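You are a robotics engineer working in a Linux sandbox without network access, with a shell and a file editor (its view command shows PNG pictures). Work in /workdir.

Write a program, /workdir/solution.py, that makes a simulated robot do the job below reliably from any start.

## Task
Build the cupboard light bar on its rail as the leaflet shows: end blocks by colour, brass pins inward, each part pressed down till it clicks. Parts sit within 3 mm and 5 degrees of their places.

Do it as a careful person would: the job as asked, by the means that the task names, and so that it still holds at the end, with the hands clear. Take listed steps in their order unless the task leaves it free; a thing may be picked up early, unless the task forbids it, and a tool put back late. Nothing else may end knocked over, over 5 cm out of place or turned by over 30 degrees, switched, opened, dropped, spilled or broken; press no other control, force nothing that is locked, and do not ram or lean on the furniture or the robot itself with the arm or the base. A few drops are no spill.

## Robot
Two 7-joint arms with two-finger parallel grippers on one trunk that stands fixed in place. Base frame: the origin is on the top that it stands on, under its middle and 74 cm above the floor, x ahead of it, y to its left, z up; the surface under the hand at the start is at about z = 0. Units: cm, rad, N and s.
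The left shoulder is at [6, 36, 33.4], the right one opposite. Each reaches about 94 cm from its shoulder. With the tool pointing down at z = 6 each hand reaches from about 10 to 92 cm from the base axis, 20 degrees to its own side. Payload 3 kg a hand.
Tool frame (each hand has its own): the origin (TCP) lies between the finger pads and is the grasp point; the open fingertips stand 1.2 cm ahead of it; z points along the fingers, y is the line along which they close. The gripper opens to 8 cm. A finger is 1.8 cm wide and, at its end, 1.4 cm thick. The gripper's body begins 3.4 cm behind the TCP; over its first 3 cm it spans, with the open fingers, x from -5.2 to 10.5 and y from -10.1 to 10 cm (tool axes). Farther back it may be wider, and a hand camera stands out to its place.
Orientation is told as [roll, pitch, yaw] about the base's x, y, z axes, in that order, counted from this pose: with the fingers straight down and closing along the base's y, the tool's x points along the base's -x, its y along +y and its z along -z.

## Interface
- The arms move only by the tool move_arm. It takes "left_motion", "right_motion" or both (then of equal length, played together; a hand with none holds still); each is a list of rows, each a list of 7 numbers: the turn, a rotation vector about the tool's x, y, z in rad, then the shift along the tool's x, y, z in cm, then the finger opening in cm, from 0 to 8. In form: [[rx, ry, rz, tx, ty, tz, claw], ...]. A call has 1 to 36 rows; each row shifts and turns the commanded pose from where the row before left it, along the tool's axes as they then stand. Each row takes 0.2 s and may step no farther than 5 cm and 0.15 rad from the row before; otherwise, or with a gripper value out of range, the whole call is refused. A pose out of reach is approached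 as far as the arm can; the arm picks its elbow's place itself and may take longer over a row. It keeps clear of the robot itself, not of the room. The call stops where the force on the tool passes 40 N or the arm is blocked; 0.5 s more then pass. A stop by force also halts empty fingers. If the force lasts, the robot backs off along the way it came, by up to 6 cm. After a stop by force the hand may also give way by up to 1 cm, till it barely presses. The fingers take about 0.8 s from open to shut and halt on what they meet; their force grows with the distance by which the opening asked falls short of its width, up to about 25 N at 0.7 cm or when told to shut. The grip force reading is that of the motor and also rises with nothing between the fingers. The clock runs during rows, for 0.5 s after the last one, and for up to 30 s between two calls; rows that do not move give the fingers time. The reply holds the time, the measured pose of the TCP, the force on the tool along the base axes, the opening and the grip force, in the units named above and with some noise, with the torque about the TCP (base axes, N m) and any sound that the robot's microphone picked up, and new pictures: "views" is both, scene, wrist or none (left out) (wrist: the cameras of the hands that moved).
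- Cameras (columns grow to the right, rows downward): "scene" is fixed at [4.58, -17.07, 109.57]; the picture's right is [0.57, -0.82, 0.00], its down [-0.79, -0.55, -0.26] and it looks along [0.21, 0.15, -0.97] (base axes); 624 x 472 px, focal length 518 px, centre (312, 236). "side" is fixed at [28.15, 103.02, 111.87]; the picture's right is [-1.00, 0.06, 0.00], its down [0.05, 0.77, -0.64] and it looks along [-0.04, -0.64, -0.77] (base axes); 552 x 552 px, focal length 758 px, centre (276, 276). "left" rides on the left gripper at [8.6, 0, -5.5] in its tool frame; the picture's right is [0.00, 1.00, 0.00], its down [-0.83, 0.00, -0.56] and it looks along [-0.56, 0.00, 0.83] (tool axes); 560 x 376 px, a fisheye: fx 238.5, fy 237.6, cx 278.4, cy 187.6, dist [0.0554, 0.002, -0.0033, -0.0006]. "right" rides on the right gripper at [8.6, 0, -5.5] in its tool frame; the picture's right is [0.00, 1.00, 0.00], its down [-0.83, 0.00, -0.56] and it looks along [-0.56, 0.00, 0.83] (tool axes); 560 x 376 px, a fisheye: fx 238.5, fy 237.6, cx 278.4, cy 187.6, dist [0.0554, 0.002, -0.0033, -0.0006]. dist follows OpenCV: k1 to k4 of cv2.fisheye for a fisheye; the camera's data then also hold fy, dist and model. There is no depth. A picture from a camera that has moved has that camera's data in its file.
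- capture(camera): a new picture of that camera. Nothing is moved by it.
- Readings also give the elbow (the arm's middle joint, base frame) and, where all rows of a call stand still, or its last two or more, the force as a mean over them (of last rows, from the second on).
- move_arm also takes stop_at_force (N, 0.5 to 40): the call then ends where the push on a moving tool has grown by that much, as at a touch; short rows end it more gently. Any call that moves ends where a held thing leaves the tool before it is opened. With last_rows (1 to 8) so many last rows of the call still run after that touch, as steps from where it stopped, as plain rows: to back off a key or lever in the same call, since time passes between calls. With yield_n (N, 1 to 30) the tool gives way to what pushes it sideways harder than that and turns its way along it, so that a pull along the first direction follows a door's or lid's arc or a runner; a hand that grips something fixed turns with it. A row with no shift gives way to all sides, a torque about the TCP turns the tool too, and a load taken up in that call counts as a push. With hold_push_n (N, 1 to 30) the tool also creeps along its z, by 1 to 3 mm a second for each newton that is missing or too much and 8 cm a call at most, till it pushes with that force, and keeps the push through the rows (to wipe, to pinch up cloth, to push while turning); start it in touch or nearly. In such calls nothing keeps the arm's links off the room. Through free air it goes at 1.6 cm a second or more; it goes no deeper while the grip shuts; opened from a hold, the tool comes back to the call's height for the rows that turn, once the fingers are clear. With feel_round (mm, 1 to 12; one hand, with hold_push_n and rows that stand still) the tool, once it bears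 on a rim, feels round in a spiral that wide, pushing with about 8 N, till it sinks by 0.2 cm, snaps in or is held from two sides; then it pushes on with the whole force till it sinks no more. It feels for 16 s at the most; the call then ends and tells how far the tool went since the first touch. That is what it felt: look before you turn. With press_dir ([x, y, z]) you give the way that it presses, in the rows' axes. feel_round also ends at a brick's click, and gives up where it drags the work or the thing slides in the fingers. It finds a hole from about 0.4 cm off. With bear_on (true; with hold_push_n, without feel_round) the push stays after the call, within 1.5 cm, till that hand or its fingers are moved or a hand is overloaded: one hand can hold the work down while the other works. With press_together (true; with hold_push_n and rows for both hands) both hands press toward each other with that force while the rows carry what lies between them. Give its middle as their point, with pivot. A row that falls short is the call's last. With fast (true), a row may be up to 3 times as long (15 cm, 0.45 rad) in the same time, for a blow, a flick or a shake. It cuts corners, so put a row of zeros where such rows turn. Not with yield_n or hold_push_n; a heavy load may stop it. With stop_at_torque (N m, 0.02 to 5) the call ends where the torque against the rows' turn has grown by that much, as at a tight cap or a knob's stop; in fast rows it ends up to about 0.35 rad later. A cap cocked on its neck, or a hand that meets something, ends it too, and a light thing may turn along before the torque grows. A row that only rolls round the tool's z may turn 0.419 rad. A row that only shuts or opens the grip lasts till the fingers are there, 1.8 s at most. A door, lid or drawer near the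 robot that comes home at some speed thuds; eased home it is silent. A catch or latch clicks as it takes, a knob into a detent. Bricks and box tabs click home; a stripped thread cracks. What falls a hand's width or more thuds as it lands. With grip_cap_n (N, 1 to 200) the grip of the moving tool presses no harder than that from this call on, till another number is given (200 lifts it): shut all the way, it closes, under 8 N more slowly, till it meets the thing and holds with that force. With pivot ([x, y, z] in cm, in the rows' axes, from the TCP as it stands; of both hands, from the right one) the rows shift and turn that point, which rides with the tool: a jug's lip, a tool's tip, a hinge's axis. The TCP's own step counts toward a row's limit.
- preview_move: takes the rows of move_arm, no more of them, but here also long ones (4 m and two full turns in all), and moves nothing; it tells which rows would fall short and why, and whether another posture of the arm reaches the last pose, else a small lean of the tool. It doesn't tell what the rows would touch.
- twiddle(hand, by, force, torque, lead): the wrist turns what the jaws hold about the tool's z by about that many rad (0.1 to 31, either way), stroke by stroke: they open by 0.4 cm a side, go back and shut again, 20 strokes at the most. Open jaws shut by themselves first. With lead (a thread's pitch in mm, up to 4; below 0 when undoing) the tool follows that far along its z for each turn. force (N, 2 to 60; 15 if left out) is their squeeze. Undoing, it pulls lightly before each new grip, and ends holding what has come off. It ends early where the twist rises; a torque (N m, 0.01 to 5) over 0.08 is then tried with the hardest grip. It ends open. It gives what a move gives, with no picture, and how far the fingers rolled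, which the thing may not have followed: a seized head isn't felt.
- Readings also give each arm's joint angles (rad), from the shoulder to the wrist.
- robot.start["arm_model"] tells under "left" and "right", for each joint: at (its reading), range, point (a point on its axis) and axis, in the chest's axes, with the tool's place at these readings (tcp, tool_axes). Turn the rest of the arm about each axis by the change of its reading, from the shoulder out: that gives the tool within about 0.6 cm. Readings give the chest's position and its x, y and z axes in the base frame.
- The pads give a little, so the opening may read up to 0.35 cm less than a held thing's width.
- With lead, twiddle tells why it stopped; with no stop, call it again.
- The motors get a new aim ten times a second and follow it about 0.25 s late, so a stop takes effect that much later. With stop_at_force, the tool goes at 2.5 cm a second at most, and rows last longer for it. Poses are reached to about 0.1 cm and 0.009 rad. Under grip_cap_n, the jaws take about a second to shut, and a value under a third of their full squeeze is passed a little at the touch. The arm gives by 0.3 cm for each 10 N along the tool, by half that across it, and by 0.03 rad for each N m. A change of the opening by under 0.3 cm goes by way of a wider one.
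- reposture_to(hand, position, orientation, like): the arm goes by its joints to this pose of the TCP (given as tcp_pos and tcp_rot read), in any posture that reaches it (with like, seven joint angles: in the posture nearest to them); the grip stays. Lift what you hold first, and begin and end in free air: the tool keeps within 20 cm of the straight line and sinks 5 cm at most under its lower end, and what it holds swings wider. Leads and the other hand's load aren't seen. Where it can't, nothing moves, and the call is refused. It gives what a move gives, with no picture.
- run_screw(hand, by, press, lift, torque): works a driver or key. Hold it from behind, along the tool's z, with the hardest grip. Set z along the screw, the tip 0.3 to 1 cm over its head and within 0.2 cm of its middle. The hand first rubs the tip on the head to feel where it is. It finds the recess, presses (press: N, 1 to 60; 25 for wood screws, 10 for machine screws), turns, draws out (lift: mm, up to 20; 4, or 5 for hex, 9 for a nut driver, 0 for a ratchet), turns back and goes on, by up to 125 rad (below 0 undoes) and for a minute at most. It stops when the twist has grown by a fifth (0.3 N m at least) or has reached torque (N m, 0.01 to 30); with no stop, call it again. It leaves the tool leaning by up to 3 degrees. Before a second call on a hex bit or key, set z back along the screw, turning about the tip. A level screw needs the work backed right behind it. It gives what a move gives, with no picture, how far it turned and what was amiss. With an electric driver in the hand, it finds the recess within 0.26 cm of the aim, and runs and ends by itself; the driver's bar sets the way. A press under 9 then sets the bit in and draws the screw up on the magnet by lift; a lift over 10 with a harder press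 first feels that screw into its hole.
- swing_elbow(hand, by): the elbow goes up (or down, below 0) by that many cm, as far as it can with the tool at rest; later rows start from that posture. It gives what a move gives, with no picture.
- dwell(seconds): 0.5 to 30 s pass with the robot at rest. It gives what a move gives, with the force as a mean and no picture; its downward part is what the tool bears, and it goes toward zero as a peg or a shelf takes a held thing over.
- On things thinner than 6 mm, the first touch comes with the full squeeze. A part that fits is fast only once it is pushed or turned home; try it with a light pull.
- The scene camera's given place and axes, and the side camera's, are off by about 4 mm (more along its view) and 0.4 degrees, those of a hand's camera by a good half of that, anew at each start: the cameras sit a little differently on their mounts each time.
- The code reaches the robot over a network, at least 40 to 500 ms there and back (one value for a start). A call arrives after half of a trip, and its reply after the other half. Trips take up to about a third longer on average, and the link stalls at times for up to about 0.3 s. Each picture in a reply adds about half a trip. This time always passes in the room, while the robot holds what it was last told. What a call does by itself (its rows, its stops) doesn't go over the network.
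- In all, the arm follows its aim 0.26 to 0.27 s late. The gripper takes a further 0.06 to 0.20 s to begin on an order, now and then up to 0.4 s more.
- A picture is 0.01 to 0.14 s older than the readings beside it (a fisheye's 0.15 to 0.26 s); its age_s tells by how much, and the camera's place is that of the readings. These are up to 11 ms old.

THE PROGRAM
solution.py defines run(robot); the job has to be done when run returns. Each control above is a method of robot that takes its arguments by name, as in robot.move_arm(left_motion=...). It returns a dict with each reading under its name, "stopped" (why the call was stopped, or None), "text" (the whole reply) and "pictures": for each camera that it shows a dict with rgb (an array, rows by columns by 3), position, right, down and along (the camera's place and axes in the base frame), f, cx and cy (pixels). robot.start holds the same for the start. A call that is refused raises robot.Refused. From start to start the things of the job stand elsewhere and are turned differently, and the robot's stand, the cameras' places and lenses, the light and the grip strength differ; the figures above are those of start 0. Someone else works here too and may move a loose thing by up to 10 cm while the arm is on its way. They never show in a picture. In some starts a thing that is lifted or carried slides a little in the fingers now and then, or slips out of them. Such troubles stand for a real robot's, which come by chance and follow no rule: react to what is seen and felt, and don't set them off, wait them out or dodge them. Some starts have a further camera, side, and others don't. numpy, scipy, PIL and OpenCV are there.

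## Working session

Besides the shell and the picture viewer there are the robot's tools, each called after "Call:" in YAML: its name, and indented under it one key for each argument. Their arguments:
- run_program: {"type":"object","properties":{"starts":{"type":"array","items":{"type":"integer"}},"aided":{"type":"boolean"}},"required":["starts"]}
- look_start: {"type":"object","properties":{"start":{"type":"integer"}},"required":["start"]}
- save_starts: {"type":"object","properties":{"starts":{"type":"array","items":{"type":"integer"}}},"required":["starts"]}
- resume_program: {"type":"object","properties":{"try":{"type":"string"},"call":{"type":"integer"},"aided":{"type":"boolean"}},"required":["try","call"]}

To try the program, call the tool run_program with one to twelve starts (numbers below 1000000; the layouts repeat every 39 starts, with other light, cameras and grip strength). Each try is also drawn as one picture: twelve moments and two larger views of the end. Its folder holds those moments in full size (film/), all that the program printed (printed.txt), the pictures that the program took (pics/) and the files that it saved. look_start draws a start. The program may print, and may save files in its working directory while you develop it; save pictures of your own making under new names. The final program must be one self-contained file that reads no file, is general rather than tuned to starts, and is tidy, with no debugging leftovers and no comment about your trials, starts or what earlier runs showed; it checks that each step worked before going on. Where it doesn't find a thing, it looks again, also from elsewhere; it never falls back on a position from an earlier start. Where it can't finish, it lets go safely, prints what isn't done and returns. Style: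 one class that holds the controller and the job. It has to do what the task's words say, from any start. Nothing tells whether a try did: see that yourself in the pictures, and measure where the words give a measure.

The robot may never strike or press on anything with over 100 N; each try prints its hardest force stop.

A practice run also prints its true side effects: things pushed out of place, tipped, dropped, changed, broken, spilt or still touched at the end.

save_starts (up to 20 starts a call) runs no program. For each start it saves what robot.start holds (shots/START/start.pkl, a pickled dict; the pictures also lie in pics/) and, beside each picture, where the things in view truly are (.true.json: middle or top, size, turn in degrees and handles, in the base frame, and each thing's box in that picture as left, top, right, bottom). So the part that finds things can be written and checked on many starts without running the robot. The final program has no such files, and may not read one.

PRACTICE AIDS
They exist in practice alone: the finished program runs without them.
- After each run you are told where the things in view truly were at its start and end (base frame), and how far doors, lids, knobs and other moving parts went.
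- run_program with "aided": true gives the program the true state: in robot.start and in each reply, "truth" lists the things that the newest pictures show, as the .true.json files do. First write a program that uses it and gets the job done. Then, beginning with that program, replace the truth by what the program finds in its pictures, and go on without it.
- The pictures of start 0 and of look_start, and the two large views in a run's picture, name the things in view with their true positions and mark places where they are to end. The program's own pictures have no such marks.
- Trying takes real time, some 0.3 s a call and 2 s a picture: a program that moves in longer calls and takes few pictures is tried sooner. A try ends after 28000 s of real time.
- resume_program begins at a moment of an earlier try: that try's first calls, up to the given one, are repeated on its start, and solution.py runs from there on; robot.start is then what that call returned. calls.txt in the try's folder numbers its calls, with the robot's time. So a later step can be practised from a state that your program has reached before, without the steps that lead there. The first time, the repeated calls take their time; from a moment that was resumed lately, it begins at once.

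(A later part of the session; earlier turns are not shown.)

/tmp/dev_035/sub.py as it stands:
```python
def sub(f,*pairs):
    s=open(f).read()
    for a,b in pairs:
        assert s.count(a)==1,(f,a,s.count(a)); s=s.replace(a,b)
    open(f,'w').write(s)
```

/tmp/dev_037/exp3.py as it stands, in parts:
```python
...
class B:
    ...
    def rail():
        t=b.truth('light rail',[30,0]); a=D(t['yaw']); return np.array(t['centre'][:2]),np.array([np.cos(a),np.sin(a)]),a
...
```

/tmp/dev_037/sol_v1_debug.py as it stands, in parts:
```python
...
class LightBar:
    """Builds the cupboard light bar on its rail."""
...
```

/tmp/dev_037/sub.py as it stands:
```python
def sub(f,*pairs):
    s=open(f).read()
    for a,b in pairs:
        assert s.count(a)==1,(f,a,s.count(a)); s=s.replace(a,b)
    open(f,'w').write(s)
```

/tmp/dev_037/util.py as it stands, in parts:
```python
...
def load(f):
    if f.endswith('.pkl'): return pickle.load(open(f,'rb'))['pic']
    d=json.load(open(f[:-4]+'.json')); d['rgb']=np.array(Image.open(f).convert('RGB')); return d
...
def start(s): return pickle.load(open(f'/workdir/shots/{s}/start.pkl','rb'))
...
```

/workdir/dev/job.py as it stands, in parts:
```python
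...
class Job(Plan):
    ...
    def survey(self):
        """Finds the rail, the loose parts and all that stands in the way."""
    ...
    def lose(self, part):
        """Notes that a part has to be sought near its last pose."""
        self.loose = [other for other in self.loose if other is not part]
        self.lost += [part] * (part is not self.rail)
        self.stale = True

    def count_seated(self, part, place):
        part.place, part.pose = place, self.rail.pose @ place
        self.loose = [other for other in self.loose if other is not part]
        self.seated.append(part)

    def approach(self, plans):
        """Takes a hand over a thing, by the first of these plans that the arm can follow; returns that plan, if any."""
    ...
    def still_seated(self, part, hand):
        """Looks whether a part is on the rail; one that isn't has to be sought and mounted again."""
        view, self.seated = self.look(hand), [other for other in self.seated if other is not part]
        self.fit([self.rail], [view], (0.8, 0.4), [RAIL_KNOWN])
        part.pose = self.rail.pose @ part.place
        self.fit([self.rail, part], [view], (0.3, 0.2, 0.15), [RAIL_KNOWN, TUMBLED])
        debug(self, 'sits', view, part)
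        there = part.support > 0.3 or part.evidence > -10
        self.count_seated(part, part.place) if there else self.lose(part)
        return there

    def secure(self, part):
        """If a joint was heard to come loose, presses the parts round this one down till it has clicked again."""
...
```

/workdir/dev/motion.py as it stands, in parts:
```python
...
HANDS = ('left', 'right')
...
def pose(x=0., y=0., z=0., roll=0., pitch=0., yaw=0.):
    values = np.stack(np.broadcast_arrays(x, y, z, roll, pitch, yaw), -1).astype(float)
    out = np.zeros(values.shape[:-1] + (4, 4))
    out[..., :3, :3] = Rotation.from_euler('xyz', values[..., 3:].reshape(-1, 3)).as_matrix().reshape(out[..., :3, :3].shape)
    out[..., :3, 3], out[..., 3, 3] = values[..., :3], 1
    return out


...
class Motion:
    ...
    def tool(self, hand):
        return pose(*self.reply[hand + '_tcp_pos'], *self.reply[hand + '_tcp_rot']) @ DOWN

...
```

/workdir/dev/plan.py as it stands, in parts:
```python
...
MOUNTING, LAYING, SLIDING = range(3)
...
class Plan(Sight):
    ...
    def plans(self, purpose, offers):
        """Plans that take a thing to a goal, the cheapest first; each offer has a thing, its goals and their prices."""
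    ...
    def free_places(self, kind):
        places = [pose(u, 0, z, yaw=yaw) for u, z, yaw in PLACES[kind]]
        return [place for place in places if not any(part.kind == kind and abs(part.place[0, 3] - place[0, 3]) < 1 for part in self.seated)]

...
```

```bash
cd /workdir/dev; cat probe.py clear.py slid.py; grep -n "SEATED" ../runs/037_start18/log.txt; tail -1 ../runs/037_start18/calls.txt; ls ../runs/037_start18 | tail -12
```

```text
def run(robot):
    m = LightBar(robot); m.survey(); h = 'left'
    for turn, pitch, roll in ((0, 1.0, 0), (0, 1.1, 0), (0, 1.2, 0), (0, 1.35, 0), (np.pi, -.5, 0), (np.pi, -.65, 0), (np.pi, -.8, 0), (np.pi / 2, 0, .6), (np.pi / 2, 0, .8)):
        P = pose(15.5, -17, 0) @ leaning(pitch, roll, np.pi / 2 + turn)
        c, r = m.hand_balls(P, 0); low = -(c[:, 2] - r)
        S = raised(P, 12); done = False
        for h in HANDS:
            q, good = m.postures(h, S[None]); room, body = m.gaps(h, q, 0); c = np.where(good & (room > 1) & (body > 0), m.strain(h, q), np.inf)
            if done or not np.isfinite(c.min()) or not m.travel(h, q[c.argmin()]): continue
            m.set_fingers(h, 0); done = True
            a = m.move(h, [raised(P, low.max() + 1.5)], step=.5, stop_at_force=3)
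            b = m.move(h, [raised(P, -1)], step=.1, stop_at_force=2)
            print(h, turn, pitch, roll, a, b, 'touch z %.2f' % m.tool(h)[2, 3], 'model fingers %.2f hand %.2f ball %d' % (low[:8].max(), low[8:].max(), low[8:].argmax() + 8), m.reply[h + '_force'], m.reply[h + '_ft_torque'], m.reply['stopped'][:40])
            m.move(h, [S])

def run(robot):
    m = LightBar(robot); done = []; bad = 0
    for _ in range(14):
        try:
            if m.stale: m.let_go(); m.survey()
            if m.rail_goal is not None or any(not lies_flat(p) for p in m.loose): m.next_step(); continue
            near = lambda p: min(np.hypot(p.pose[0, 3] - 6, abs(p.pose[1, 3]) - 36), 99)
            hard = [p for p in m.loose if not any(p is d for d in done) and (p.detours or near(p) < 19.5)]
            if not hard: print('CLEAR'); return
            part = min(hard, key=near); plans = m.part_plans([part]); best = next(plans, None)
            if best and best.purpose == MOUNTING:
                debug(m, 'plan', best); done.append(part); continue
            m.carry_out(chain([best] if best else [], plans))
        except (RuntimeError, robot.Refused) as e:
            debug(m, 'setback', e); m.stale = True; bad += 1
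            if bad >= 2: break
    print('NOT CLEAR')


def run(robot):
    m = LightBar(robot)
    m.survey()
    part = min((p for p in m.loose if p.kind != 'lamp'), key=lambda p: np.linalg.norm(p.pose[:2, 3] - (6, 36)))
    m.look_round([part.pose[:2, 3]])
    def tr(hand):
        r = robot.capture(camera=hand)
        t = min(r['truth'], key=lambda t: np.linalg.norm(np.array(t.get('middle', [99] * 3)) - middle(part)))
        return t.get('middle'), t.get('turn', t)
    for force, step in ((5, 0.3), (5, 0.08), (12, 0.3)):
        plan = m.approach(m.sliding_plans([part]))
        if not plan: break
        m.check_place(plan); hand = plan.hand
        print('plan', part.kind, part.pose[:2, 3], (plan.drop @ plan.held)[:2, 3], lean_of(plan.pick), 'pick', plan.pick[:3, 3], force, step)
        m.poke(plan, 3)
        print(' poked', m.tool(hand)[:3, 3], m.reply[hand + '_force'], tr(hand))
        m.bear_down(hand, force, [m.aim[hand]] * 10)
        print(' borne', m.tool(hand)[:3, 3], m.reply[hand + '_force'], tr(hand))
        d = (plan.route[-1] - plan.route[0])[:3, 3]; d = d / np.linalg.norm(d)
        for k in range(3):
            m.bear_down(hand, force, [pose(*d * 0.8) @ m.aim[hand]], step=step, bear_on=True)
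            print(' went', m.tool(hand)[:3, 3], m.reply[hand + '_force'], m.reply[hand + '_ft_torque'], m.reply['stopped'], tr(hand))
        m.move(hand, [raised(m.aim[hand], LOOK_HEIGHT)], step=1.5)
        mid, _ = tr(hand); part.pose[:2, 3] = mid[:2]
        v = m.look(hand); m.fit([part], [v], (0.6, 0.3, 0.15, 0.1))
9:  116 SEATED lamp 1 
17:  158 SEATED lamp 2 
25:  199 SEATED lamp 3 
38:  405 SEATED lamp 4 
46:  453 SEATED power block 5 
54:  509 SEATED sensor block 6 
62:  552 SEATED link 7 
70:  604 SEATED link 8 
78:  645 SEATED link 9 
89:  767 SEATED link 10 
125:  1017 SEATED link 11 
133:  1068 SEATED cover 12 
141:  1114 SEATED cover 13 
149:  1157 SEATED cover 14 
157:  1199 SEATED cover 15 
574 1209.3 s move_arm
049_meas.pkl
050_meas.pkl
051_pre.pkl
052_meas.pkl
053_meas.pkl
calls.txt
film
film.png
log.txt
pics
printed.txt
solution.py
```

```bash
cd /workdir/dev; awk '$2>1112 && $2<1120' ../runs/037_start18/calls.txt; grep -n "^1114" -A2 ../runs/037_start18/log.txt; cat > sits.py <<'E'


def run(robot):
    d = _pk.load(open('/workdir/runs/037_start18/048_pre.pkl', 'rb'))
    robot.start['arm_model'] = d['start']['arm_model']
    m = LightBar(robot); vars(m).update(d['state']); m.clicks = len(m.seated); m.busy = min(HANDS, key=lambda h: m.tool(h)[2, 3])
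    m.survey()
    real = list(m.seated)
    for fake in [SimpleNamespace(kind='cover', place=m.free_places('cover')[0], pose=m.rail.pose @ m.free_places('cover')[0], refusals=[], detours=[], doubts=0)]:
        m.seated.append(fake)
        plan = m.approach(m.plans(SLIDING, [(fake, fake.pose[None], 0)]))
        print('fake', m.still_seated(fake, plan.hand))
    for u in (-20, 20):
        m.seated = list(real); m.clicks = 0
        m.secure(SimpleNamespace(kind='link', place=pose(u)))
        print(len(m.seated))
E
python build.py sits.py
```

```text
528 1113.7 s move_arm
529 1119.2 s reposture_to
142:1114 MOUNT cover [16.5  5.7] -> [29.2 12.3  0.5]  right cost 5.7 grip [-0.   0.   2.2] [0. 0.] [ 0. -0.] q [ 0.6  0.3  0.6  2.6 -0.5  0.3 -0.6]
143-  pre #48 sup 0.84 [ 0.07 -0.01] -0.3
144-  meas #49 rail 0.79 [-0.   -0.01] -0.06 | firm 0.78 [-0.11  0.05] | loose 0.65 [-0.05 -0.08] -0.0  op 3.55
1771 lines
```

Call:
resume_program:
  try: "037_start18"
  call: 528

```text
start 18: the program ran to its end; ended at 1419 s after 159 calls; force stops 0; side effects: none; picture: runs/040_start18/film.png
truly, at the start (base frame, cm): light rail middle [29.3, 7.7, 0.6], turned -89.0 degrees; lamp module middle [48.8, 41.1, 1.1], turned -143.0 degrees; lamp module middle [20.4, 17.4, 1.1], turned 46.0 degrees; lamp module middle [35.8, 7.9, 1.1], turned -93.0 degrees; lamp module middle [35.9, -12.0, 1.1], turned -82.0 degrees; power block middle [35.9, 34.4, 1.1], turned 79.0 degrees; sensor block middle [28.4, -24.6, 1.1], turned 92.0 degrees; link piece middle [35.8, 24.6, 0.7], turned -121.0 degrees; link piece middle [13.6, 26.7, 0.7], turned 58.0 degrees; link piece middle [55.7, -19.1, 0.7], turned -62.0 degrees; link piece middle [50.0, -17.6, 0.7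], turned -167.0 degrees; link piece middle [37.7, 15.7, 0.7], turned -174.0 degrees; opal cover middle [42.4, 24.0, 1.2], turned 89.0 degrees; opal cover middle [16.5, 5.8, 1.2], turned -54.0 degrees; opal cover middle [43.9, -3.6, 1.2], turned -117.0 degrees; opal cover middle [38.5, -22.0, 1.2], turned -7.0 degrees
truly, at the end (base frame, cm): light rail middle [29.4, 7.2, 0.6], turned -89.0 degrees; lamp module middle [29.1, 22.2, 1.6], turned -88.0 degrees; lamp module middle [29.3, 12.2, 1.6], turned 91.0 degrees; lamp module middle [29.5, 2.2, 1.6], turned -88.0 degrees; lamp module middle [29.7, -7.8, 1.6], turned -89.0 degrees; power block middle [28.9, 29.3, 1.6], turned -88.0 degrees; sensor block middle [29.9, -14.9, 1.6], turned -89.0 degrees; link piece middle [29.2, 17.2, 2.6], turned -89.0 degrees; link piece middle [29.0, 27.2, 2.6], turned 91.0 degrees; link piece middle [29.8, -12.8, 2.6], turned -89.0 degrees; link piece middle [29.6, -2.8, 2.6], turned -89.0 degrees; link piece middle [29.4, 7.2, 2.6], turned -89.0 degrees; opal cover middle [42.4, 24.0, 1.2], turned 89.0 degrees; opal cover middle [16.5, 5.8, 1.2], turned -54.0 degrees; opal cover middle [29.5, 2.2, 1.7], turned -89.0 degrees; opal cover middle [29.7, -7.8, 1.7], turned -89.0 degrees
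fake True
13
13
```

```bash
cd /workdir/runs/040_start18; cat printed.txt; cut -c1-170 log.txt
```

```text
fake True
13
13
1162 survey #1 views 14 loose 2 lost 0 seated 13 wall 74.5 rail [29.3   7.32] -88.8 sup 0.78 goal False cpu 15
1162 SLIDE cover [29.  22.3] -> [29.  22.3  0.5] up [ 0. -0.  1.] -> [ 0. -0.  1.] left cost 10.5 grip [-0.1 -0.1  3.8] [-0.55  0.  ] [-0.55  0.  ] q [ 0.5  0.   0.   2.8
  1185 sits #2 cover -15.0 sup 0.45 ev -7 [ 0.   -0.03  0.05] rail 0.79
1185 SLIDE link [28.9 27.3] -> [28.9 27.3  1.9] up [-0.  0.  1.] -> [-0.  0.  1.] left cost 5.1 grip [0.  0.  2.6] [0. 0.] [0. 0.] q [-0.5  0.2  1.   2.7  2.7 -0.4 -0.9]
  1197 sits #3 link -20.0 sup 0.86 ev 29 [-0.11 -0.02  0.16] rail 0.82
  1206 sits #4 link -20.0 sup 0.85 ev 28 [-0.1   0.    0.18] rail 0.84
1206 SLIDE power block [28.8 29.4] -> [28.8 29.4  0.5] up [ 0. -0.  1.] -> [ 0. -0.  1.] right cost 6.0 grip [-0.6 -0.   2.8] [-0.2  0. ] [-0.2  0. ] q [ 1.2  0.7  0.   1
  1221 SWUNG right [-0.55 -0.82  0.01  2.22  0.01  1.74 -0.55] -> [ 0.67  0.09  0.03  1.89  0.06  1.03 -0.46] got [ 0.51  0.09  0.2   1.89  0.04  1.03 -0.45] gaps [np.flo
  1226 sits #5 power block -22.05 sup 0.80 ev 15 [-0.18 -0.    0.25] rail 0.84
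  1234 sits #6 power block -22.05 sup 0.83 ev 16 [-0.12  0.    0.26] rail 0.83
1234 SLIDE lamp [29.  22.3] -> [29.  22.3  0.5] up [-0.  0.  1.] -> [-0.  0.  1.] right cost 1.1 grip [-0.   0.   2.6] [0. 0.] [0. 0.] q [ 1.2  0.6  0.   1.9  0.   0.6 -3
  1246 sits #7 lamp -15.0 sup 0.96 ev 67 [-0.05  0.02 -0.06] rail 0.78
  1255 sits #8 lamp -15.0 sup 0.97 ev 69 [-0.06  0.03 -0.09] rail 0.78
1255 SLIDE link [29.1 17.3] -> [29.1 17.3  1.9] up [-0.  0.  1.] -> [-0.  0.  1.] right cost 1.4 grip [-0.   0.   2.6] [0. 0.] [0. 0.] q [ 1.2  0.5  0.   2.1  0.   0.6 -0
  1266 sits #9 link -10.0 sup 0.96 ev 37 [-0.03  0.01  0.07] rail 0.86
  1276 sits #10 link -10.0 sup 0.96 ev 37 [-0.04  0.02  0.1 ] rail 0.84
1276 SLIDE lamp [29.2 12.4] -> [29.2 12.4  0.5] up [-0.  0.  1.] -> [-0.  0.  1.] right cost 0.3 grip [-0.   0.   2.6] [0. 0.] [0. 0.] q [ 1.1  0.4  0.   2.3  0.   0.5 -3
  1287 sits #11 lamp -5.0 sup 0.98 ev 70 [-0.04  0.02 -0.05] rail 0.76
  1296 sits #12 lamp -5.0 sup 0.96 ev 67 [-0.06  0.02 -0.07] rail 0.77
1296 SLIDE link [29.3  7.3] -> [29.3  7.3  1.9] up [-0.  0.  1.] -> [-0.  0.  1.] right cost 0.7 grip [-0.   0.   2.6] [0. 0.] [0. 0.] q [ 1.1  0.3  0.   2.4  0.   0.4 -0
  1307 sits #13 link 0.0 sup 0.95 ev 30 [-0.1   0.03  0.17] rail 0.83
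  1316 sits #14 link 0.0 sup 0.91 ev 27 [-0.05  0.01  0.1 ] rail 0.82
1316 SLIDE link [ 29.7 -12.7] -> [ 29.7 -12.7   1.9] up [-0.  0.  1.] -> [-0.  0.  1.] left cost 1.7 grip [-0.   0.   2.6] [0. 0.] [0. 0.] q [ 1.1  0.4  0.   2.3 -0.   0.
  1338 sits #15 link 20.0 sup 0.99 ev 33 [-0.04 -0.04  0.07] rail 0.71
  1346 heard snap
  1347 sits #16 link 20.0 sup 0.96 ev 30 [-0.07 -0.02 -0.06] rail 0.71
1347 SLIDE sensor block [ 29.9 -14.8] -> [ 29.9 -14.8   0.5] up [-0.  0.  1.] -> [-0.  0.  1.] left cost 3.6 grip [-1.   0.1  2.6] [0. 0.] [0. 0.] q [ 1.1  0.5  0.   2.1 
  1355 sits #17 sensor block 22.05 sup 0.76 ev 13 [ 0.12 -0.02  0.44] rail 0.77
  1363 sits #18 sensor block 22.05 sup 0.71 ev 10 [0.12 0.01 0.47] rail 0.69
1363 SLIDE cover [29.7 -7.7] -> [29.7 -7.7  0.5] up [-0.  0.  1.] -> [-0.  0.  1.] left cost 9.9 grip [0.5 0.3 3.7] [ 0.25 -0.  ] [ 0.25 -0.  ] q [1.1 0.3 0.  2.2 0.  0.8
  1373 sits #19 cover 15.0 sup 0.78 ev 43 [0.14 0.22 0.33] rail 0.87
  1382 sits #20 cover 15.0 sup 0.70 ev 31 [0.14 0.19 0.24] rail 0.88
1382 SLIDE link [29.6 -2.8] -> [29.6 -2.8  1.9] up [-0.  0.  1.] -> [-0.  0.  1.] left cost 0.7 grip [0.1 0.  2.6] [0. 0.] [0. 0.] q [ 1.   0.2 -0.   2.6  0.   0.4 -0.8]
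  1390 sits #21 link 10.0 sup 0.91 ev 26 [-0.    0.04 -0.01] rail 0.74
  1399 sits #22 link 10.0 sup 0.89 ev 25 [-0.02  0.05 -0.04] rail 0.70
1399 SLIDE cover [29.5  2.2] -> [29.5  2.2  0.5] up [-0. -0.  1.] -> [-0. -0.  1.] left cost 9.9 grip [0.5 0.3 3.7] [0.25 0.  ] [0.25 0.  ] q [ 1.   0.2 -0.   2.5 -0.   0
  1409 sits #23 cover 5.0 sup 0.76 ev 40 [0.13 0.22 0.28] rail 0.89
  1418 sits #24 cover 5.0 sup 0.77 ev 42 [0.15 0.22 0.3 ] rail 0.87
```

```bash
cd /workdir/dev; cat > ed.py <<'E'
from sub import sub
sub('job.py',("        there = part.support > 0.3 or part.evidence > -10\n        self.count_seated(part, part.place) if there else self.lose(part)\n        return there\n",
"""        if part.support > 0.55 or part.kind == 'lamp' and len(self.seated) > 5:
            self.count_seated(part, part.place)
            return True
        self.lose(part)
        return False
"""))
E
python ed.py; cat toss.py; cat ../runs/014_start14/printed.txt | head -30; sed -n 50,70p ../runs/014_start14/calls.txt; grep -l " up " ../runs/0[2-3]*/log.txt | while read f; do grep "LAY.* up \|SLIDE.* up " $f | grep -v "1\.\] ->" | cut -c1-130 | sed "s|^|$f |"; done | head -40
```

```text
def run(robot):
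    m = LightBar(robot); rng = np.random.default_rng(int(robot.start['left_tcp_pos'][0] * 100) + int(robot.start['time']))
    for h in HANDS: m.park(h)
    def truths():
        m.park('right'); out = {}
        for c in ('scene', 'right'):
            for t in robot.capture(camera=c)['truth']: out[tuple(t['centre'])] = t
        return list(out.values())
    T = truths(); m.survey() if robot.start['time'] == 0 else None
    rail = [t for t in T if t['name'] == 'light rail'][0]; rx, ry = rail['centre'][:2]
    h = 'right'; m.field = None
    def go(P):
        q, good = m.postures(h, P[None]); c = np.where(good, m.strain(h, q), np.inf)
        return np.isfinite(c.min()) and m.travel(h, q[c.argmin()])
    for rnd in range(3):
        done = 0
        for t in rng.permutation([t for t in T if t is not rail and t['name'] != 'light rail']):
            x, y, z = t['centre']
            if not (17 < x < 47 and -14 < y < (30 if x > 27 else 16)) or done >= 8 or abs(x - rx) < 0.5 and t['tilt'] == 0: continue
            yaw = np.radians(t['yaw']); yaw = wrap(2 * yaw) / 2
            if not go(pose(x, y, 38, yaw=yaw) @ DOWN): continue
            m.set_fingers(h, {'link piece': 4, 'opal cover': 5.4}.get(t['name'], 4.6))
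            m.move(h, [pose(x, y, 7, yaw=yaw) @ DOWN]); ok = m.move(h, [pose(x, y, max(1.6, t['foot_top_z'][0] + 1.7), yaw=yaw) @ DOWN], step=.6, stop_at_force=6)
            m.set_fingers(h, 0); m.move(h, [raised(m.aim[h], 9)], step=2)
            if m.reply[h + '_opening'] > .5:
                on = rng.random() < .35; X = rx + rng.uniform(-2.5, 2.5) if on else rng.choice([rng.uniform(19, 24), rng.uniform(35, 41), rng.uniform(35, 41)]); Y = rng.uniform(-6, 20)
                roll = rng.choice([-1, 1]) * rng.uniform(.5, 1.1); pitch = rng.uniform(-.3, .5); yw = rng.uniform(-.7, .7)
                P = pose(X, Y, 0, roll, pitch, yw) @ DOWN; c, r = m.hand_balls(P, 5); P = raised(P, 4.5 - (c[:, 2] - r).min())
                m.move(h, [pose(X, Y, 14, yaw=yw) @ DOWN, raised(P, 3), P]); m.set_fingers(h, 6); done += 1
                m.move(h, [pose(X, Y, 16, yaw=yw) @ DOWN])
            m.move(h, [raised(m.aim[h], 38 - m.aim[h][2, 3])])
        T = truths()
        views = [m.look(c) for c in ('scene',) + HANDS]
        rows = ((-10, 0, (36, 12, -12, -34)), (6, -np.pi / 2, (40, 14)), (6, np.pi / 2, (-14, -38)), (24, np.pi, (34, 0, -32)))
        views += m.gaze([(rx + dx, ry + dy, CLUTTER_HEIGHT + 7, facing) for dx, facing, column in rows for dy in column])
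        m.find_wall(views); m.rail = m.find_rail(views) or m.rail; m.loose = []; m.map_room(views)
        _keep(m, 'wide', views, truth=T)
        for t in T:
            x, y, z = t['centre']
            if t['name'] != 'light rail' and (t['tilt'] > 3 or t['foot_top_z'][0] > .2 and abs(x - rx) > .15):
                print(rnd, t['name'], t['centre'], t['yaw'], t['tilt'], t['foot_top_z'])
                _keep(m, 'close', m.gaze([(x - 8 * np.cos(a), y - 8 * np.sin(a), 18, a) for a in np.arange(4) * np.pi / 2]), truth=t)
        for hh in HANDS: m.park(hh)
        m.field = None
Setback: the lamp is not in the hand.
Setback: there is no way to take the lamp.
Setback: there is no way to take the lamp.
Setback: there is no way to take the lamp.
Not mounted: lamp, lamp, power block, sensor block, link, link, link, link, link, cover, cover, cover, cover
50 97.1 s capture
51 98.7 s move_arm
52 99.5 s reposture_to
53 101.3 s move_arm
54 102.2 s reposture_to
55 103.4 s move_arm
56 104.6 s move_arm
57 105.8 s move_arm
58 107.2 s move_arm
59 108.0 s reposture_to
60 109.1 s move_arm
61 112.3 s reposture_to
62 114.2 s move_arm
63 114.3 s capture
64 114.5 s capture
65 114.7 s capture
66 118.6 s reposture_to
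67 119.6 s move_arm
68 119.7 s capture
69 123.0 s reposture_to
70 124.0 s move_arm
../runs/032_start5/log.txt 251 LAY lamp [28.  -9.3] -> [20.  -8.6  0.1] up [-0.   -0.35  0.94] -> [-0.   -0.06  1.  ] left cost 10.2 grip [-0.  -0.   1.4] [0
../runs/032_start8/log.txt 889 LAY link [21.3 32.8] -> [38.1 25.2  0.3] up [-0.02 -0.14  0.99] -> [ 0.17 -0.13  0.98] right cost 26.8 grip [-0.  -0.7  2.3] [
../runs/035_start6/log.txt 609 LAY lamp [39.2 46.4] -> [26.  61.7  0. ] up [0.01 0.01 1.  ] -> [0.01 0.01 1.  ] left cost 6.8 grip [0.  0.  1.8] [0. 0.] [0. 
```

```bash
cd /workdir/dev; python build.py; pgrep -f memlog
```

```text
1757 lines
5891
```

Call:
run_program:
  starts: [19,25,26,27,28,29,31,32,33,34]

```text
start 19: the program ran to its end; ended at 1438 s after 752 calls; force stops 0; side effects: none; picture: runs/041_start19/film.png
truly, at the start (base frame, cm): light rail middle [28.3, 10.1, 0.6], turned -90.0 degrees; lamp module middle [21.6, 37.8, 1.1], turned -84.0 degrees; lamp module middle [35.6, 23.0, 1.1], turned -97.0 degrees; lamp module middle [18.1, 1.3, 1.1], turned 72.0 degrees; lamp module middle [36.1, -1.9, 1.1], turned 55.0 degrees; power block middle [39.2, 46.8, 1.1], turned 87.0 degrees; sensor block middle [40.5, -12.3, 1.1], turned 74.0 degrees; link piece middle [21.6, 28.4, 0.7], turned 95.0 degrees; link piece middle [45.8, 42.3, 0.7], turned 105.0 degrees; link piece middle [52.1, -18.6, 0.7], turned 165.0 degrees; link piece middle [36.4, -19.4, 0.7], turned -110.0 degrees; link piece middle [33.9, 46.9, 0.7], turned 168.0 degrees; opal cover middle [44.4, 34.7, 1.2], turned 23.0 degrees; opal cover middle [42.8, 23.4, 1.2], turned 59.0 degrees; opal cover middle [35.3, 8.7, 1.2], turned -76.0 degrees; opal cover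 middle [46.0, -1.0, 1.2], turned -69.0 degrees
truly, at the end (base frame, cm): light rail middle [28.0, 9.5, 0.6], turned -91.0 degrees; lamp module middle [28.2, 24.5, 1.6], turned -91.0 degrees; lamp module middle [28.0, 4.5, 1.6], turned -90.0 degrees; lamp module middle [28.1, 14.5, 1.6], turned 89.0 degrees; lamp module middle [27.9, -5.5, 1.6], turned 89.0 degrees; power block middle [28.2, 31.6, 1.6], turned -90.0 degrees; sensor block middle [27.8, -12.6, 1.6], turned -91.0 degrees; link piece middle [28.1, 19.5, 2.6], turned 90.0 degrees; link piece middle [28.0, 9.5, 2.6], turned 90.0 degrees; link piece middle [27.9, -0.5, 2.6], turned 90.0 degrees; link piece middle [27.8, -10.5, 2.6], turned -90.0 degrees; link piece middle [28.2, 29.5, 2.6], turned 89.0 degrees; opal cover middle [28.2, 24.5, 1.7], turned -90.0 degrees; opal cover middle [28.1, 14.5, 1.7], turned 89.0 degrees; opal cover middle [28.0, 4.5, 1.7], turned -91.0 degrees; opal cover middle [27.9, -5.5, 1.7], turned -91.0 degrees
The cover did not click in at 15 cm along the rail.
The cover did not click in at -5 cm along the rail.
The cover did not click in at 15 cm along the rail.
The light bar is built.

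start 25: the program ran to its end; ended at 1393 s after 822 calls; force stops 0; side effects: none; picture: runs/041_start25/film.png
truly, at the start (base frame, cm): light rail middle [28.5, 5.5, 0.6], turned -90.0 degrees; lamp module middle [40.9, 22.1, 1.1], turned -98.0 degrees; lamp module middle [35.0, 11.3, 1.1], turned 88.0 degrees; lamp module middle [14.6, 5.0, 1.1], turned -20.0 degrees; lamp module middle [36.3, -13.8, 1.1], turned -99.0 degrees; power block middle [26.0, 34.9, 1.1], turned 11.0 degrees; sensor block middle [31.9, -25.5, 1.1], turned -59.0 degrees; link piece middle [35.7, 43.9, 0.7], turned -92.0 degrees; link piece middle [56.5, 32.1, 0.7], turned 20.0 degrees; link piece middle [47.1, 14.2, 0.7], turned -74.0 degrees; link piece middle [18.8, -16.4, 0.7], turned 40.0 degrees; link piece middle [42.7, 39.9, 0.7], turned 147.0 degrees; opal cover middle [43.5, 30.7, 1.2], turned 179.0 degrees; opal cover middle [18.3, 21.4, 1.2], turned -85.0 degrees; opal cover middle [35.9, 0.0, 1.2], turned 37.0 degrees; opal cover middle [45.0, -1.1, 1.2], turned 84.0 degrees
truly, at the end (base frame, cm): light rail middle [28.4, 5.4, 0.6], turned -90.0 degrees; lamp module middle [28.4, 10.4, 1.6], turned -90.0 degrees; lamp module middle [28.4, 0.4, 1.6], turned 90.0 degrees; lamp module middle [28.4, 20.4, 1.6], turned -90.0 degrees; lamp module middle [28.4, -9.6, 1.6], turned -90.0 degrees; power block middle [28.4, 27.5, 1.6], turned -90.0 degrees; sensor block middle [28.3, -16.7, 1.6], turned -90.0 degrees; link piece middle [28.4, -4.6, 2.6], turned 90.0 degrees; link piece middle [28.4, 15.4, 2.6], turned -90.0 degrees; link piece middle [28.4, 5.4, 2.6], turned -91.0 degrees; link piece middle [28.3, -14.6, 2.6], turned 90.0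 degrees; link piece middle [28.4, 25.4, 2.6], turned 90.0 degrees; opal cover middle [28.4, 20.4, 1.7], turned 90.0 degrees; opal cover middle [28.4, 10.4, 1.7], turned -90.0 degrees; opal cover middle [28.4, 0.4, 1.7], turned 90.0 degrees; opal cover middle [28.4, -9.6, 1.7], turned 90.0 degrees
The cover did not click in at -5 cm along the rail.
The cover did not click in at 15 cm along the rail.
Setback: the cover is not where it was.
The cover did not click in at -15 cm along the rail.
The light bar is built.

start 26: the program ran to its end; ended at 1408 s after 768 calls; force stops 0; side effects: none; picture: runs/041_start26/film.png
truly, at the start (base frame, cm): light rail middle [24.2, 11.1, 0.6], turned -90.0 degrees; lamp module middle [35.9, 28.6, 1.1], turned -66.0 degrees; lamp module middle [32.2, 15.6, 1.1], turned -71.0 degrees; lamp module middle [11.5, 20.4, 1.1], turned 75.0 degrees; lamp module middle [29.7, -10.1, 1.1], turned -90.0 degrees; power block middle [29.3, 47.1, 1.1], turned 164.0 degrees; sensor block middle [14.9, -15.8, 1.1], turned -152.0 degrees; link piece middle [27.6, 41.6, 0.7], turned 115.0 degrees; link piece middle [37.0, 45.3, 0.7], turned -36.0 degrees; link piece middle [40.2, -13.9, 0.7], turned -171.0 degrees; link piece middle [37.3, -17.9, 0.7], turned -18.0 degrees; link piece middle [48.7, 36.8, 0.7], turned 170.0 degrees; opal cover middle [37.2, -6.4, 1.2], turned 107.0 degrees; opal cover middle [38.7, 17.7, 1.2], turned -88.0 degrees; opal cover middle [37.7, 3.5, 1.2], turned -86.0 degrees; opal cover middle [10.6, 3.3, 1.2], turned -82.0 degrees
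truly, at the end (base frame, cm): light rail middle [24.5, 10.9, 0.6], turned -102.0 degrees; lamp module middle [21.5, -3.8, 1.6], turned -101.0 degrees; lamp module middle [23.5, 6.0, 1.6], turned -101.0 degrees; lamp module middle [27.5, 25.6, 1.6], turned 78.0 degrees; lamp module middle [25.5, 15.8, 1.6], turned -101.0 degrees; power block middle [29.0, 32.6, 1.6], turned -102.0 degrees; sensor block middle [20.1, -10.7, 1.6], turned -101.0 degrees; link piece middle [26.5, 20.7, 2.6], turned 79.0 degrees; link piece middle [28.5, 30.5, 2.6], turned -102.0 degrees; link piece middle [22.5, 1.1, 2.6], turned 78.0 degrees; link piece middle [20.5, -8.7, 2.6], turned -102.0 degrees; link piece middle [24.5, 10.9, 2.6], turned 78.0 degrees; opal cover middle [27.5, 25.6, 1.7], turned 79.0 degrees; opal cover middle [25.5, 15.8, 1.7], turned -102.0 degrees; opal cover middle [23.5, 6.0, 1.7], turned -101.0 degrees; opal cover middle [21.5, -3.8, 1.7], turned -102.0 degrees
The cover did not click in at 15 cm along the rail.
The cover did not click in at 5 cm along the rail.
The cover did not click in at -5 cm along the rail.
The light bar is built.

start 27: the program ran to its end; ended at 1331 s after 706 calls; force stops 0; side effects: none; picture: runs/041_start27/film.png
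truly, at the start (base frame, cm): light rail middle [28.5, 10.5, 0.6], turned -90.0 degrees; lamp module middle [9.2, 19.1, 1.1], turned 62.0 degrees; lamp module middle [35.2, 17.4, 1.1], turned -88.0 degrees; lamp module middle [38.9, 32.7, 1.1], turned 130.0 degrees; lamp module middle [52.8, -16.5, 1.1], turned -12.0 degrees; power block middle [40.6, 46.9, 1.1], turned 157.0 degrees; sensor block middle [40.7, -17.8, 1.1], turned -75.0 degrees; link piece middle [43.0, 12.7, 0.7], turned -172.0 degrees; link piece middle [16.7, 31.0, 0.7], turned -10.0 degrees; link piece middle [35.4, -21.2, 0.7], turned 158.0 degrees; link piece middle [34.1, -1.5, 0.7], turned 84.0 degrees; link piece middle [60.4, 40.2, 0.7], turned 97.0 degrees; opal cover middle [51.0, 39.5, 1.2], turned -166.0 degrees; opal cover middle [42.3, 2.8, 1.2], turned 127.0 degrees; opal cover middle [19.9, 15.0, 1.2], turned -95.0 degrees; opal cover middle [39.7, -8.8, 1.2], turned 160.0 degrees
truly, at the end (base frame, cm): light rail middle [28.5, 10.1, 0.6], turned -90.0 degrees; lamp module middle [28.5, 15.1, 1.6], turned 90.0 degrees; lamp module middle [28.4, -4.9, 1.6], turned -90.0 degrees; lamp module middle [28.5, 5.1, 1.6], turned 90.0 degrees; lamp module middle [28.6, 25.1, 1.6], turned 89.0 degrees; power block middle [28.6, 32.2, 1.6], turned -90.0 degrees; sensor block middle [28.4, -12.0, 1.6], turned -90.0 degrees; link piece middle [28.5, 10.1, 2.6], turned -90.0 degrees; link piece middle [28.6, 30.1, 2.6], turned -90.0 degrees; link piece middle [28.4, -9.9, 2.6], turned -90.0 degrees; link piece middle [28.5, 0.1, 2.6], turned 90.0 degrees; link piece middle [28.5, 20.1, 2.6], turned -90.0 degrees; opal cover middle [28.6, 25.1, 1.7], turned -90.0 degrees; opal cover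 middle [28.5, 15.1, 1.7], turned 90.0 degrees; opal cover middle [28.5, 5.1, 1.7], turned -90.0 degrees; opal cover middle [28.4, -4.9, 1.7], turned 89.0 degrees
Setback: the sensor block is not in the hand.
The cover did not click in at 5 cm along the rail.
The light bar is built.

start 28: the program ran to its end; ended at 1276 s after 695 calls; force stops 0; side effects: none; picture: runs/041_start28/film.png
truly, at the start (base frame, cm): light rail middle [28.8, 17.4, 0.6], turned -91.0 degrees; lamp module middle [45.9, 44.8, 1.1], turned -66.0 degrees; lamp module middle [36.6, 21.3, 1.1], turned -90.0 degrees; lamp module middle [56.0, -18.5, 1.1], turned -167.0 degrees; lamp module middle [38.7, 2.3, 1.1], turned 73.0 degrees; power block middle [37.7, 48.4, 1.1], turned 17.0 degrees; sensor block middle [37.5, -9.6, 1.1], turned -25.0 degrees; link piece middle [57.5, 39.9, 0.7], turned 82.0 degrees; link piece middle [35.4, 40.6, 0.7], turned 26.0 degrees; link piece middle [45.2, -2.1, 0.7], turned 27.0 degrees; link piece middle [22.4, -9.7, 0.7], turned 4.0 degrees; link piece middle [20.3, 38.3, 0.7], turned 92.0 degrees; opal cover middle [44.6, 32.6, 1.2], turned -88.0 degrees; opal cover middle [43.6, 24.3, 1.2], turned -16.0 degrees; opal cover middle [22.0, 24.4, 1.2], turned -87.0 degrees; opal cover middle [44.0, 14.8, 1.2], turned 126.0 degrees
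truly, at the end (base frame, cm): light rail middle [28.7, 17.3, 0.6], turned -91.0 degrees; lamp module middle [28.8, 22.3, 1.6], turned -91.0 degrees; lamp module middle [28.6, 12.3, 1.6], turned -91.0 degrees; lamp module middle [28.9, 32.3, 1.6], turned -91.0 degrees; lamp module middle [28.4, 2.3, 1.6], turned 89.0 degrees; power block middle [29.0, 39.4, 1.6], turned -91.0 degrees; sensor block middle [28.3, -4.8, 1.6], turned -92.0 degrees; link piece middle [28.7, 17.3, 2.6], turned -91.0 degrees; link piece middle [28.8, 27.3, 2.6], turned 89.0 degrees; link piece middle [28.4, -2.7, 2.6], turned -91.0 degrees; link piece middle [28.5, 7.3, 2.6], turned 89.0 degrees; link piece middle [29.0, 37.3, 2.6], turned -91.0 degrees; opal cover middle [28.9, 32.3, 1.7], turned -91.0 degrees; opal cover middle [28.8, 22.3, 1.7], turned 89.0 degrees; opal cover middle [28.6, 12.3, 1.7], turned -91.0 degrees; opal cover middle [28.4, 2.3, 1.7], turned 89.0 degrees
The cover did not click in at 5 cm along the rail.
The cover did not click in at 15 cm along the rail.
The cover did not click in at 5 cm along the rail.
The light bar is built.

start 29: the program ran to its end; ended at 866 s after 546 calls; force stops 0; side effects: none; picture: runs/041_start29/film.png
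truly, at the start (base frame, cm): light rail middle [28.5, 5.5, 0.6], turned -90.0 degrees; lamp module middle [34.9, 26.6, 1.1], turned -94.0 degrees; lamp module middle [16.4, 0.5, 1.1], turned -159.0 degrees; lamp module middle [39.2, 3.4, 1.1], turned -98.0 degrees; lamp module middle [43.1, -10.8, 1.1], turned 26.0 degrees; power block middle [27.2, 36.4, 1.1], turned 8.0 degrees; sensor block middle [22.6, -13.0, 1.1], turned 71.0 degrees; link piece middle [43.5, 34.6, 0.7], turned -29.0 degrees; link piece middle [45.9, 41.8, 0.7], turned -140.0 degrees; link piece middle [41.9, -22.6, 0.7], turned 128.0 degrees; link piece middle [50.7, -23.1, 0.7], turned -165.0 degrees; link piece middle [61.1, 35.3, 0.7], turned 90.0 degrees; opal cover middle [43.6, 27.4, 1.2], turned -149.0 degrees; opal cover middle [53.7, 30.6, 1.2], turned 112.0 degrees; opal cover middle [46.8, 2.8, 1.2], turned 88.0 degrees; opal cover middle [43.1, 17.0, 1.2], turned -73.0 degrees
truly, at the end (base frame, cm): light rail middle [28.3, 5.1, 0.6], turned -90.0 degrees; lamp module middle [28.3, 10.1, 1.6], turned -90.0 degrees; lamp module middle [28.3, 20.1, 1.6], turned -90.0 degrees; lamp module middle [28.4, -9.9, 1.6], turned -90.0 degrees; lamp module middle [28.4, 0.1, 1.6], turned 90.0 degrees; power block middle [28.3, 27.2, 1.6], turned -90.0 degrees; sensor block middle [28.4, -17.0, 1.6], turned -90.0 degrees; link piece middle [28.3, 5.1, 2.6], turned -90.0 degrees; link piece middle [28.3, 25.1, 2.6], turned 90.0 degrees; link piece middle [28.4, -14.9, 2.6], turned 90.0 degrees; link piece middle [28.4, -4.9, 2.6], turned -90.0 degrees; link piece middle [28.3, 15.1, 2.6], turned 90.0 degrees; opal cover middle [28.3, 20.1, 1.7], turned -89.0 degrees; opal cover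 middle [28.3, 10.1, 1.7], turned 90.0 degrees; opal cover middle [28.4, 0.1, 1.7], turned 90.0 degrees; opal cover middle [28.4, -9.9, 1.7], turned -90.0 degrees
The cover did not click in at -5 cm along the rail.
The cover did not click in at 5 cm along the rail.
The light bar is built.

start 31: the program ran to its end; ended at 1034 s after 515 calls; force stops 0; side effects: none; picture: runs/041_start31/film.png
truly, at the start (base frame, cm): light rail middle [28.0, 5.9, 0.6], turned -89.0 degrees; lamp module middle [41.8, 37.7, 1.1], turned 4.0 degrees; lamp module middle [36.3, 7.8, 1.1], turned -115.0 degrees; lamp module middle [17.1, 13.1, 1.1], turned 107.0 degrees; lamp module middle [39.5, -22.1, 1.1], turned 76.0 degrees; power block middle [31.4, 36.3, 1.1], turned 176.0 degrees; sensor block middle [17.9, -12.7, 1.1], turned 78.0 degrees; link piece middle [51.6, 36.5, 0.7], turned -83.0 degrees; link piece middle [16.8, 30.4, 0.7], turned 81.0 degrees; link piece middle [48.1, -22.9, 0.7], turned 150.0 degrees; link piece middle [56.8, -24.9, 0.7], turned 110.0 degrees; link piece middle [52.3, 42.7, 0.7], turned -79.0 degrees; opal cover middle [43.5, 30.2, 1.2], turned -166.0 degrees; opal cover middle [36.1, 20.7, 1.2], turned -7.0 degrees; opal cover middle [36.1, -6.1, 1.2], turned -88.0 degrees; opal cover middle [43.4, -9.3, 1.2], turned -110.0 degrees
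truly, at the end (base frame, cm): light rail middle [28.1, 6.0, 0.6], turned -89.0 degrees; lamp module middle [28.4, -9.0, 1.6], turned 91.0 degrees; lamp module middle [27.8, 21.0, 1.6], turned -89.0 degrees; lamp module middle [28.0, 11.0, 1.6], turned 91.0 degrees; lamp module middle [28.2, 1.0, 1.6], turned 91.0 degrees; power block middle [27.6, 28.1, 1.6], turned -89.0 degrees; sensor block middle [28.5, -16.1, 1.6], turned -89.0 degrees; link piece middle [28.1, 6.0, 2.6], turned 91.0 degrees; link piece middle [16.8, 30.4, 0.7], turned 81.0 degrees; link piece middle [28.5, -14.0, 2.6], turned 91.0 degrees; link piece middle [28.3, -4.0, 2.6], turned 91.0 degrees; link piece middle [27.9, 16.0, 2.6], turned -89.0 degrees; opal cover middle [43.5, 30.2, 1.2], turned -166.0 degrees; opal cover middle [36.1, 20.7, 1.2], turned -7.0 degrees; opal cover middle [36.1, -6.1, 1.2], turned -88.0 degrees; opal cover middle [43.4, -9.3, 1.2], turned -110.0 degrees
Setback: there is no way to the next part.
Setback: there is no way to the next part.
Setback: there is no way to the next part.
Setback: there is no way to the next part.
Not done: a link is not mounted; a cover is not mounted; a cover is not mounted; a cover is not mounted; a cover is not mounted.

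start 32: the program ran to its end; ended at 1077 s after 665 calls; force stops 0; side effects: none; picture: runs/041_start32/film.png
truly, at the start (base frame, cm): light rail middle [25.8, -1.7, 0.6], turned 81.0 degrees; lamp module middle [36.3, 27.5, 1.1], turned -103.0 degrees; lamp module middle [35.6, 13.1, 1.1], turned -89.0 degrees; lamp module middle [35.8, -0.8, 1.1], turned -93.0 degrees; lamp module middle [36.0, -14.4, 1.1], turned -78.0 degrees; power block middle [45.2, 37.9, 1.1], turned 76.0 degrees; sensor block middle [37.2, -24.5, 1.1], turned -84.0 degrees; link piece middle [55.4, 32.5, 0.7], turned 61.0 degrees; link piece middle [43.6, 19.2, 0.7], turned 143.0 degrees; link piece middle [45.8, -23.6, 0.7], turned 30.0 degrees; link piece middle [52.2, -18.6, 0.7], turned 68.0 degrees; link piece middle [50.3, 36.6, 0.7], turned 102.0 degrees; opal cover middle [27.6, 30.6, 1.2], turned -162.0 degrees; opal cover middle [46.5, 7.9, 1.2], turned -84.0 degrees; opal cover middle [46.3, -2.4, 1.2], turned 175.0 degrees; opal cover middle [45.8, -10.2, 1.2], turned 137.0 degrees
truly, at the end (base frame, cm): light rail middle [25.8, -1.3, 0.6], turned 81.0 degrees; lamp module middle [23.4, -16.1, 1.6], turned -99.0 degrees; lamp module middle [28.2, 13.5, 1.6], turned -99.0 degrees; lamp module middle [26.6, 3.6, 1.6], turned -99.0 degrees; lamp module middle [25.0, -6.3, 1.6], turned -99.0 degrees; power block middle [22.2, -23.1, 1.6], turned 80.0 degrees; sensor block middle [29.4, 20.5, 1.6], turned 81.0 degrees; link piece middle [22.6, -21.1, 2.6], turned 81.0 degrees; link piece middle [29.1, 18.4, 2.6], turned 80.0 degrees; link piece middle [27.4, 8.5, 2.6], turned 80.0 degrees; link piece middle [25.8, -1.3, 2.6], turned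 80.0 degrees; link piece middle [24.2, -11.2, 2.6], turned -99.0 degrees; opal cover middle [23.4, -16.1, 1.7], turned -99.0 degrees; opal cover middle [25.0, -6.3, 1.7], turned -99.0 degrees; opal cover middle [26.6, 3.6, 1.7], turned 80.0 degrees; opal cover middle [28.2, 13.5, 1.7], turned 81.0 degrees
The cover did not click in at -5 cm along the rail.
The cover did not click in at -15 cm along the rail.
The cover did not click in at 5 cm along the rail.
Setback: the fingers met something.
The cover did not click in at -5 cm along the rail.
The light bar is built.

start 33: the program ran to its end; ended at 2041 s after 999 calls; force stops 0; side effects: none; picture: runs/041_start33/film.png
truly, at the start (base frame, cm): light rail middle [28.5, 5.5, 0.6], turned -90.0 degrees; lamp module middle [18.5, 1.7, 1.1], turned 148.0 degrees; lamp module middle [35.0, 10.8, 1.1], turned -77.0 degrees; lamp module middle [14.6, -9.2, 1.1], turned 105.0 degrees; lamp module middle [36.0, -8.8, 1.1], turned -92.0 degrees; power block middle [35.8, 31.4, 1.1], turned -127.0 degrees; sensor block middle [42.3, -21.7, 1.1], turned -109.0 degrees; link piece middle [42.8, 20.2, 0.7], turned -146.0 degrees; link piece middle [43.7, 12.4, 0.7], turned -51.0 degrees; link piece middle [48.7, -24.7, 0.7], turned 37.0 degrees; link piece middle [35.9, -26.3, 0.7], turned -40.0 degrees; link piece middle [44.2, 33.9, 0.7], turned -16.0 degrees; opal cover middle [59.6, 39.7, 1.2], turned -38.0 degrees; opal cover middle [43.0, -8.3, 1.2], turned 8.0 degrees; opal cover middle [44.4, 4.3, 1.2], turned -69.0 degrees; opal cover middle [59.0, -21.9, 1.2], turned 64.0 degrees
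truly, at the end (base frame, cm): light rail middle [28.5, 5.2, 0.6], turned -90.0 degrees; lamp module middle [28.5, 0.2, 1.6], turned 90.0 degrees; lamp module middle [28.5, -9.8, 1.6], turned -90.0 degrees; lamp module middle [28.5, 10.2, 1.6], turned 90.0 degrees; lamp module middle [28.5, 20.2, 1.6], turned -90.0 degrees; power block middle [28.5, 27.3, 1.6], turned -90.0 degrees; sensor block middle [40.0, -18.9, 1.1], turned -45.0 degrees; link piece middle [42.8, 20.2, 0.7], turned -146.0 degrees; link piece middle [43.7, 12.4, 0.7], turned -51.0 degrees; link piece middle [48.7, -24.7, 0.7], turned 37.0 degrees; link piece middle [35.9, -26.3, 0.7], turned -40.0 degrees; link piece middle [44.2, 33.9, 0.7], turned -16.0 degrees; opal cover middle [59.6, 39.7, 1.2], turned -38.0 degrees; opal cover middle [43.0, -8.3, 1.2], turned 8.0 degrees; opal cover middle [44.4, 4.3, 1.2], turned -69.0 degrees; opal cover middle [59.0, -21.9, 1.2], turned 64.0 degrees
Setback: the sensor block is not in the hand.
Setback: the sensor block is not in the hand.
Setback: no sensor block lies ready.
Setback: no sensor block lies ready.
Setback: no sensor block lies ready.
Setback: no sensor block lies ready.
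Not done: a sensor block is not mounted; a link is not mounted; a link is not mounted; a link is not mounted; a link is not mounted; a link is not mounted; a cover is not mounted; a cover is not mounted; a cover is not mounted; a cover is not mounted.

start 34: the program ran to its end; ended at 1023 s after 632 calls; force stops 0; side effects: none; picture: runs/041_start34/film.png
truly, at the start (base frame, cm): light rail middle [28.5, 5.5, 0.6], turned -90.0 degrees; lamp module middle [51.3, 33.5, 1.1], turned 52.0 degrees; lamp module middle [36.4, 1.0, 1.1], turned -60.0 degrees; lamp module middle [49.6, -22.8, 1.1], turned 178.0 degrees; lamp module middle [39.5, -14.1, 1.1], turned 52.0 degrees; power block middle [31.0, 37.8, 1.1], turned -165.0 degrees; sensor block middle [38.0, -25.9, 1.1], turned -90.0 degrees; link piece middle [10.9, 12.5, 0.7], turned 33.0 degrees; link piece middle [14.2, 4.8, 0.7], turned -104.0 degrees; link piece middle [19.6, -6.0, 0.7], turned 145.0 degrees; link piece middle [51.7, -18.6, 0.7], turned 5.0 degrees; link piece middle [21.0, 14.2, 0.7], turned -84.0 degrees; opal cover middle [38.2, 34.9, 1.2], turned -98.0 degrees; opal cover middle [42.2, 17.2, 1.2], turned -97.0 degrees; opal cover middle [44.6, 3.5, 1.2], turned -100.0 degrees; opal cover middle [17.8, -20.4, 1.2], turned -148.0 degrees
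truly, at the end (base frame, cm): light rail middle [28.5, 5.4, 0.6], turned -90.0 degrees; lamp module middle [28.5, 20.4, 1.6], turned 90.0 degrees; lamp module middle [28.6, 0.4, 1.6], turned -90.0 degrees; lamp module middle [28.5, 10.4, 1.6], turned -90.0 degrees; lamp module middle [28.6, -9.6, 1.6], turned 90.0 degrees; power block middle [28.5, 27.5, 1.6], turned -90.0 degrees; sensor block middle [28.6, -16.7, 1.6], turned -90.0 degrees; link piece middle [28.5, 5.4, 2.6], turned 90.0 degrees; link piece middle [28.5, 25.4, 2.6], turned -90.0 degrees; link piece middle [28.6, -4.6, 2.6], turned 90.0 degrees; link piece middle [28.6, -14.6, 2.6], turned 90.0 degrees; link piece middle [28.5, 15.4, 2.6], turned -90.0 degrees; opal cover middle [28.5, 20.4, 1.7], turned -90.0 degrees; opal cover middle [28.5, 10.4, 1.7], turned -90.0 degrees; opal cover middle [28.6, 0.4, 1.7], turned -90.0 degrees; opal cover middle [28.6, -9.6, 1.7], turned -90.0 degrees
Setback: the link is not where it was.
The cover did not click in at 5 cm along the rail.
The light bar is built.
```

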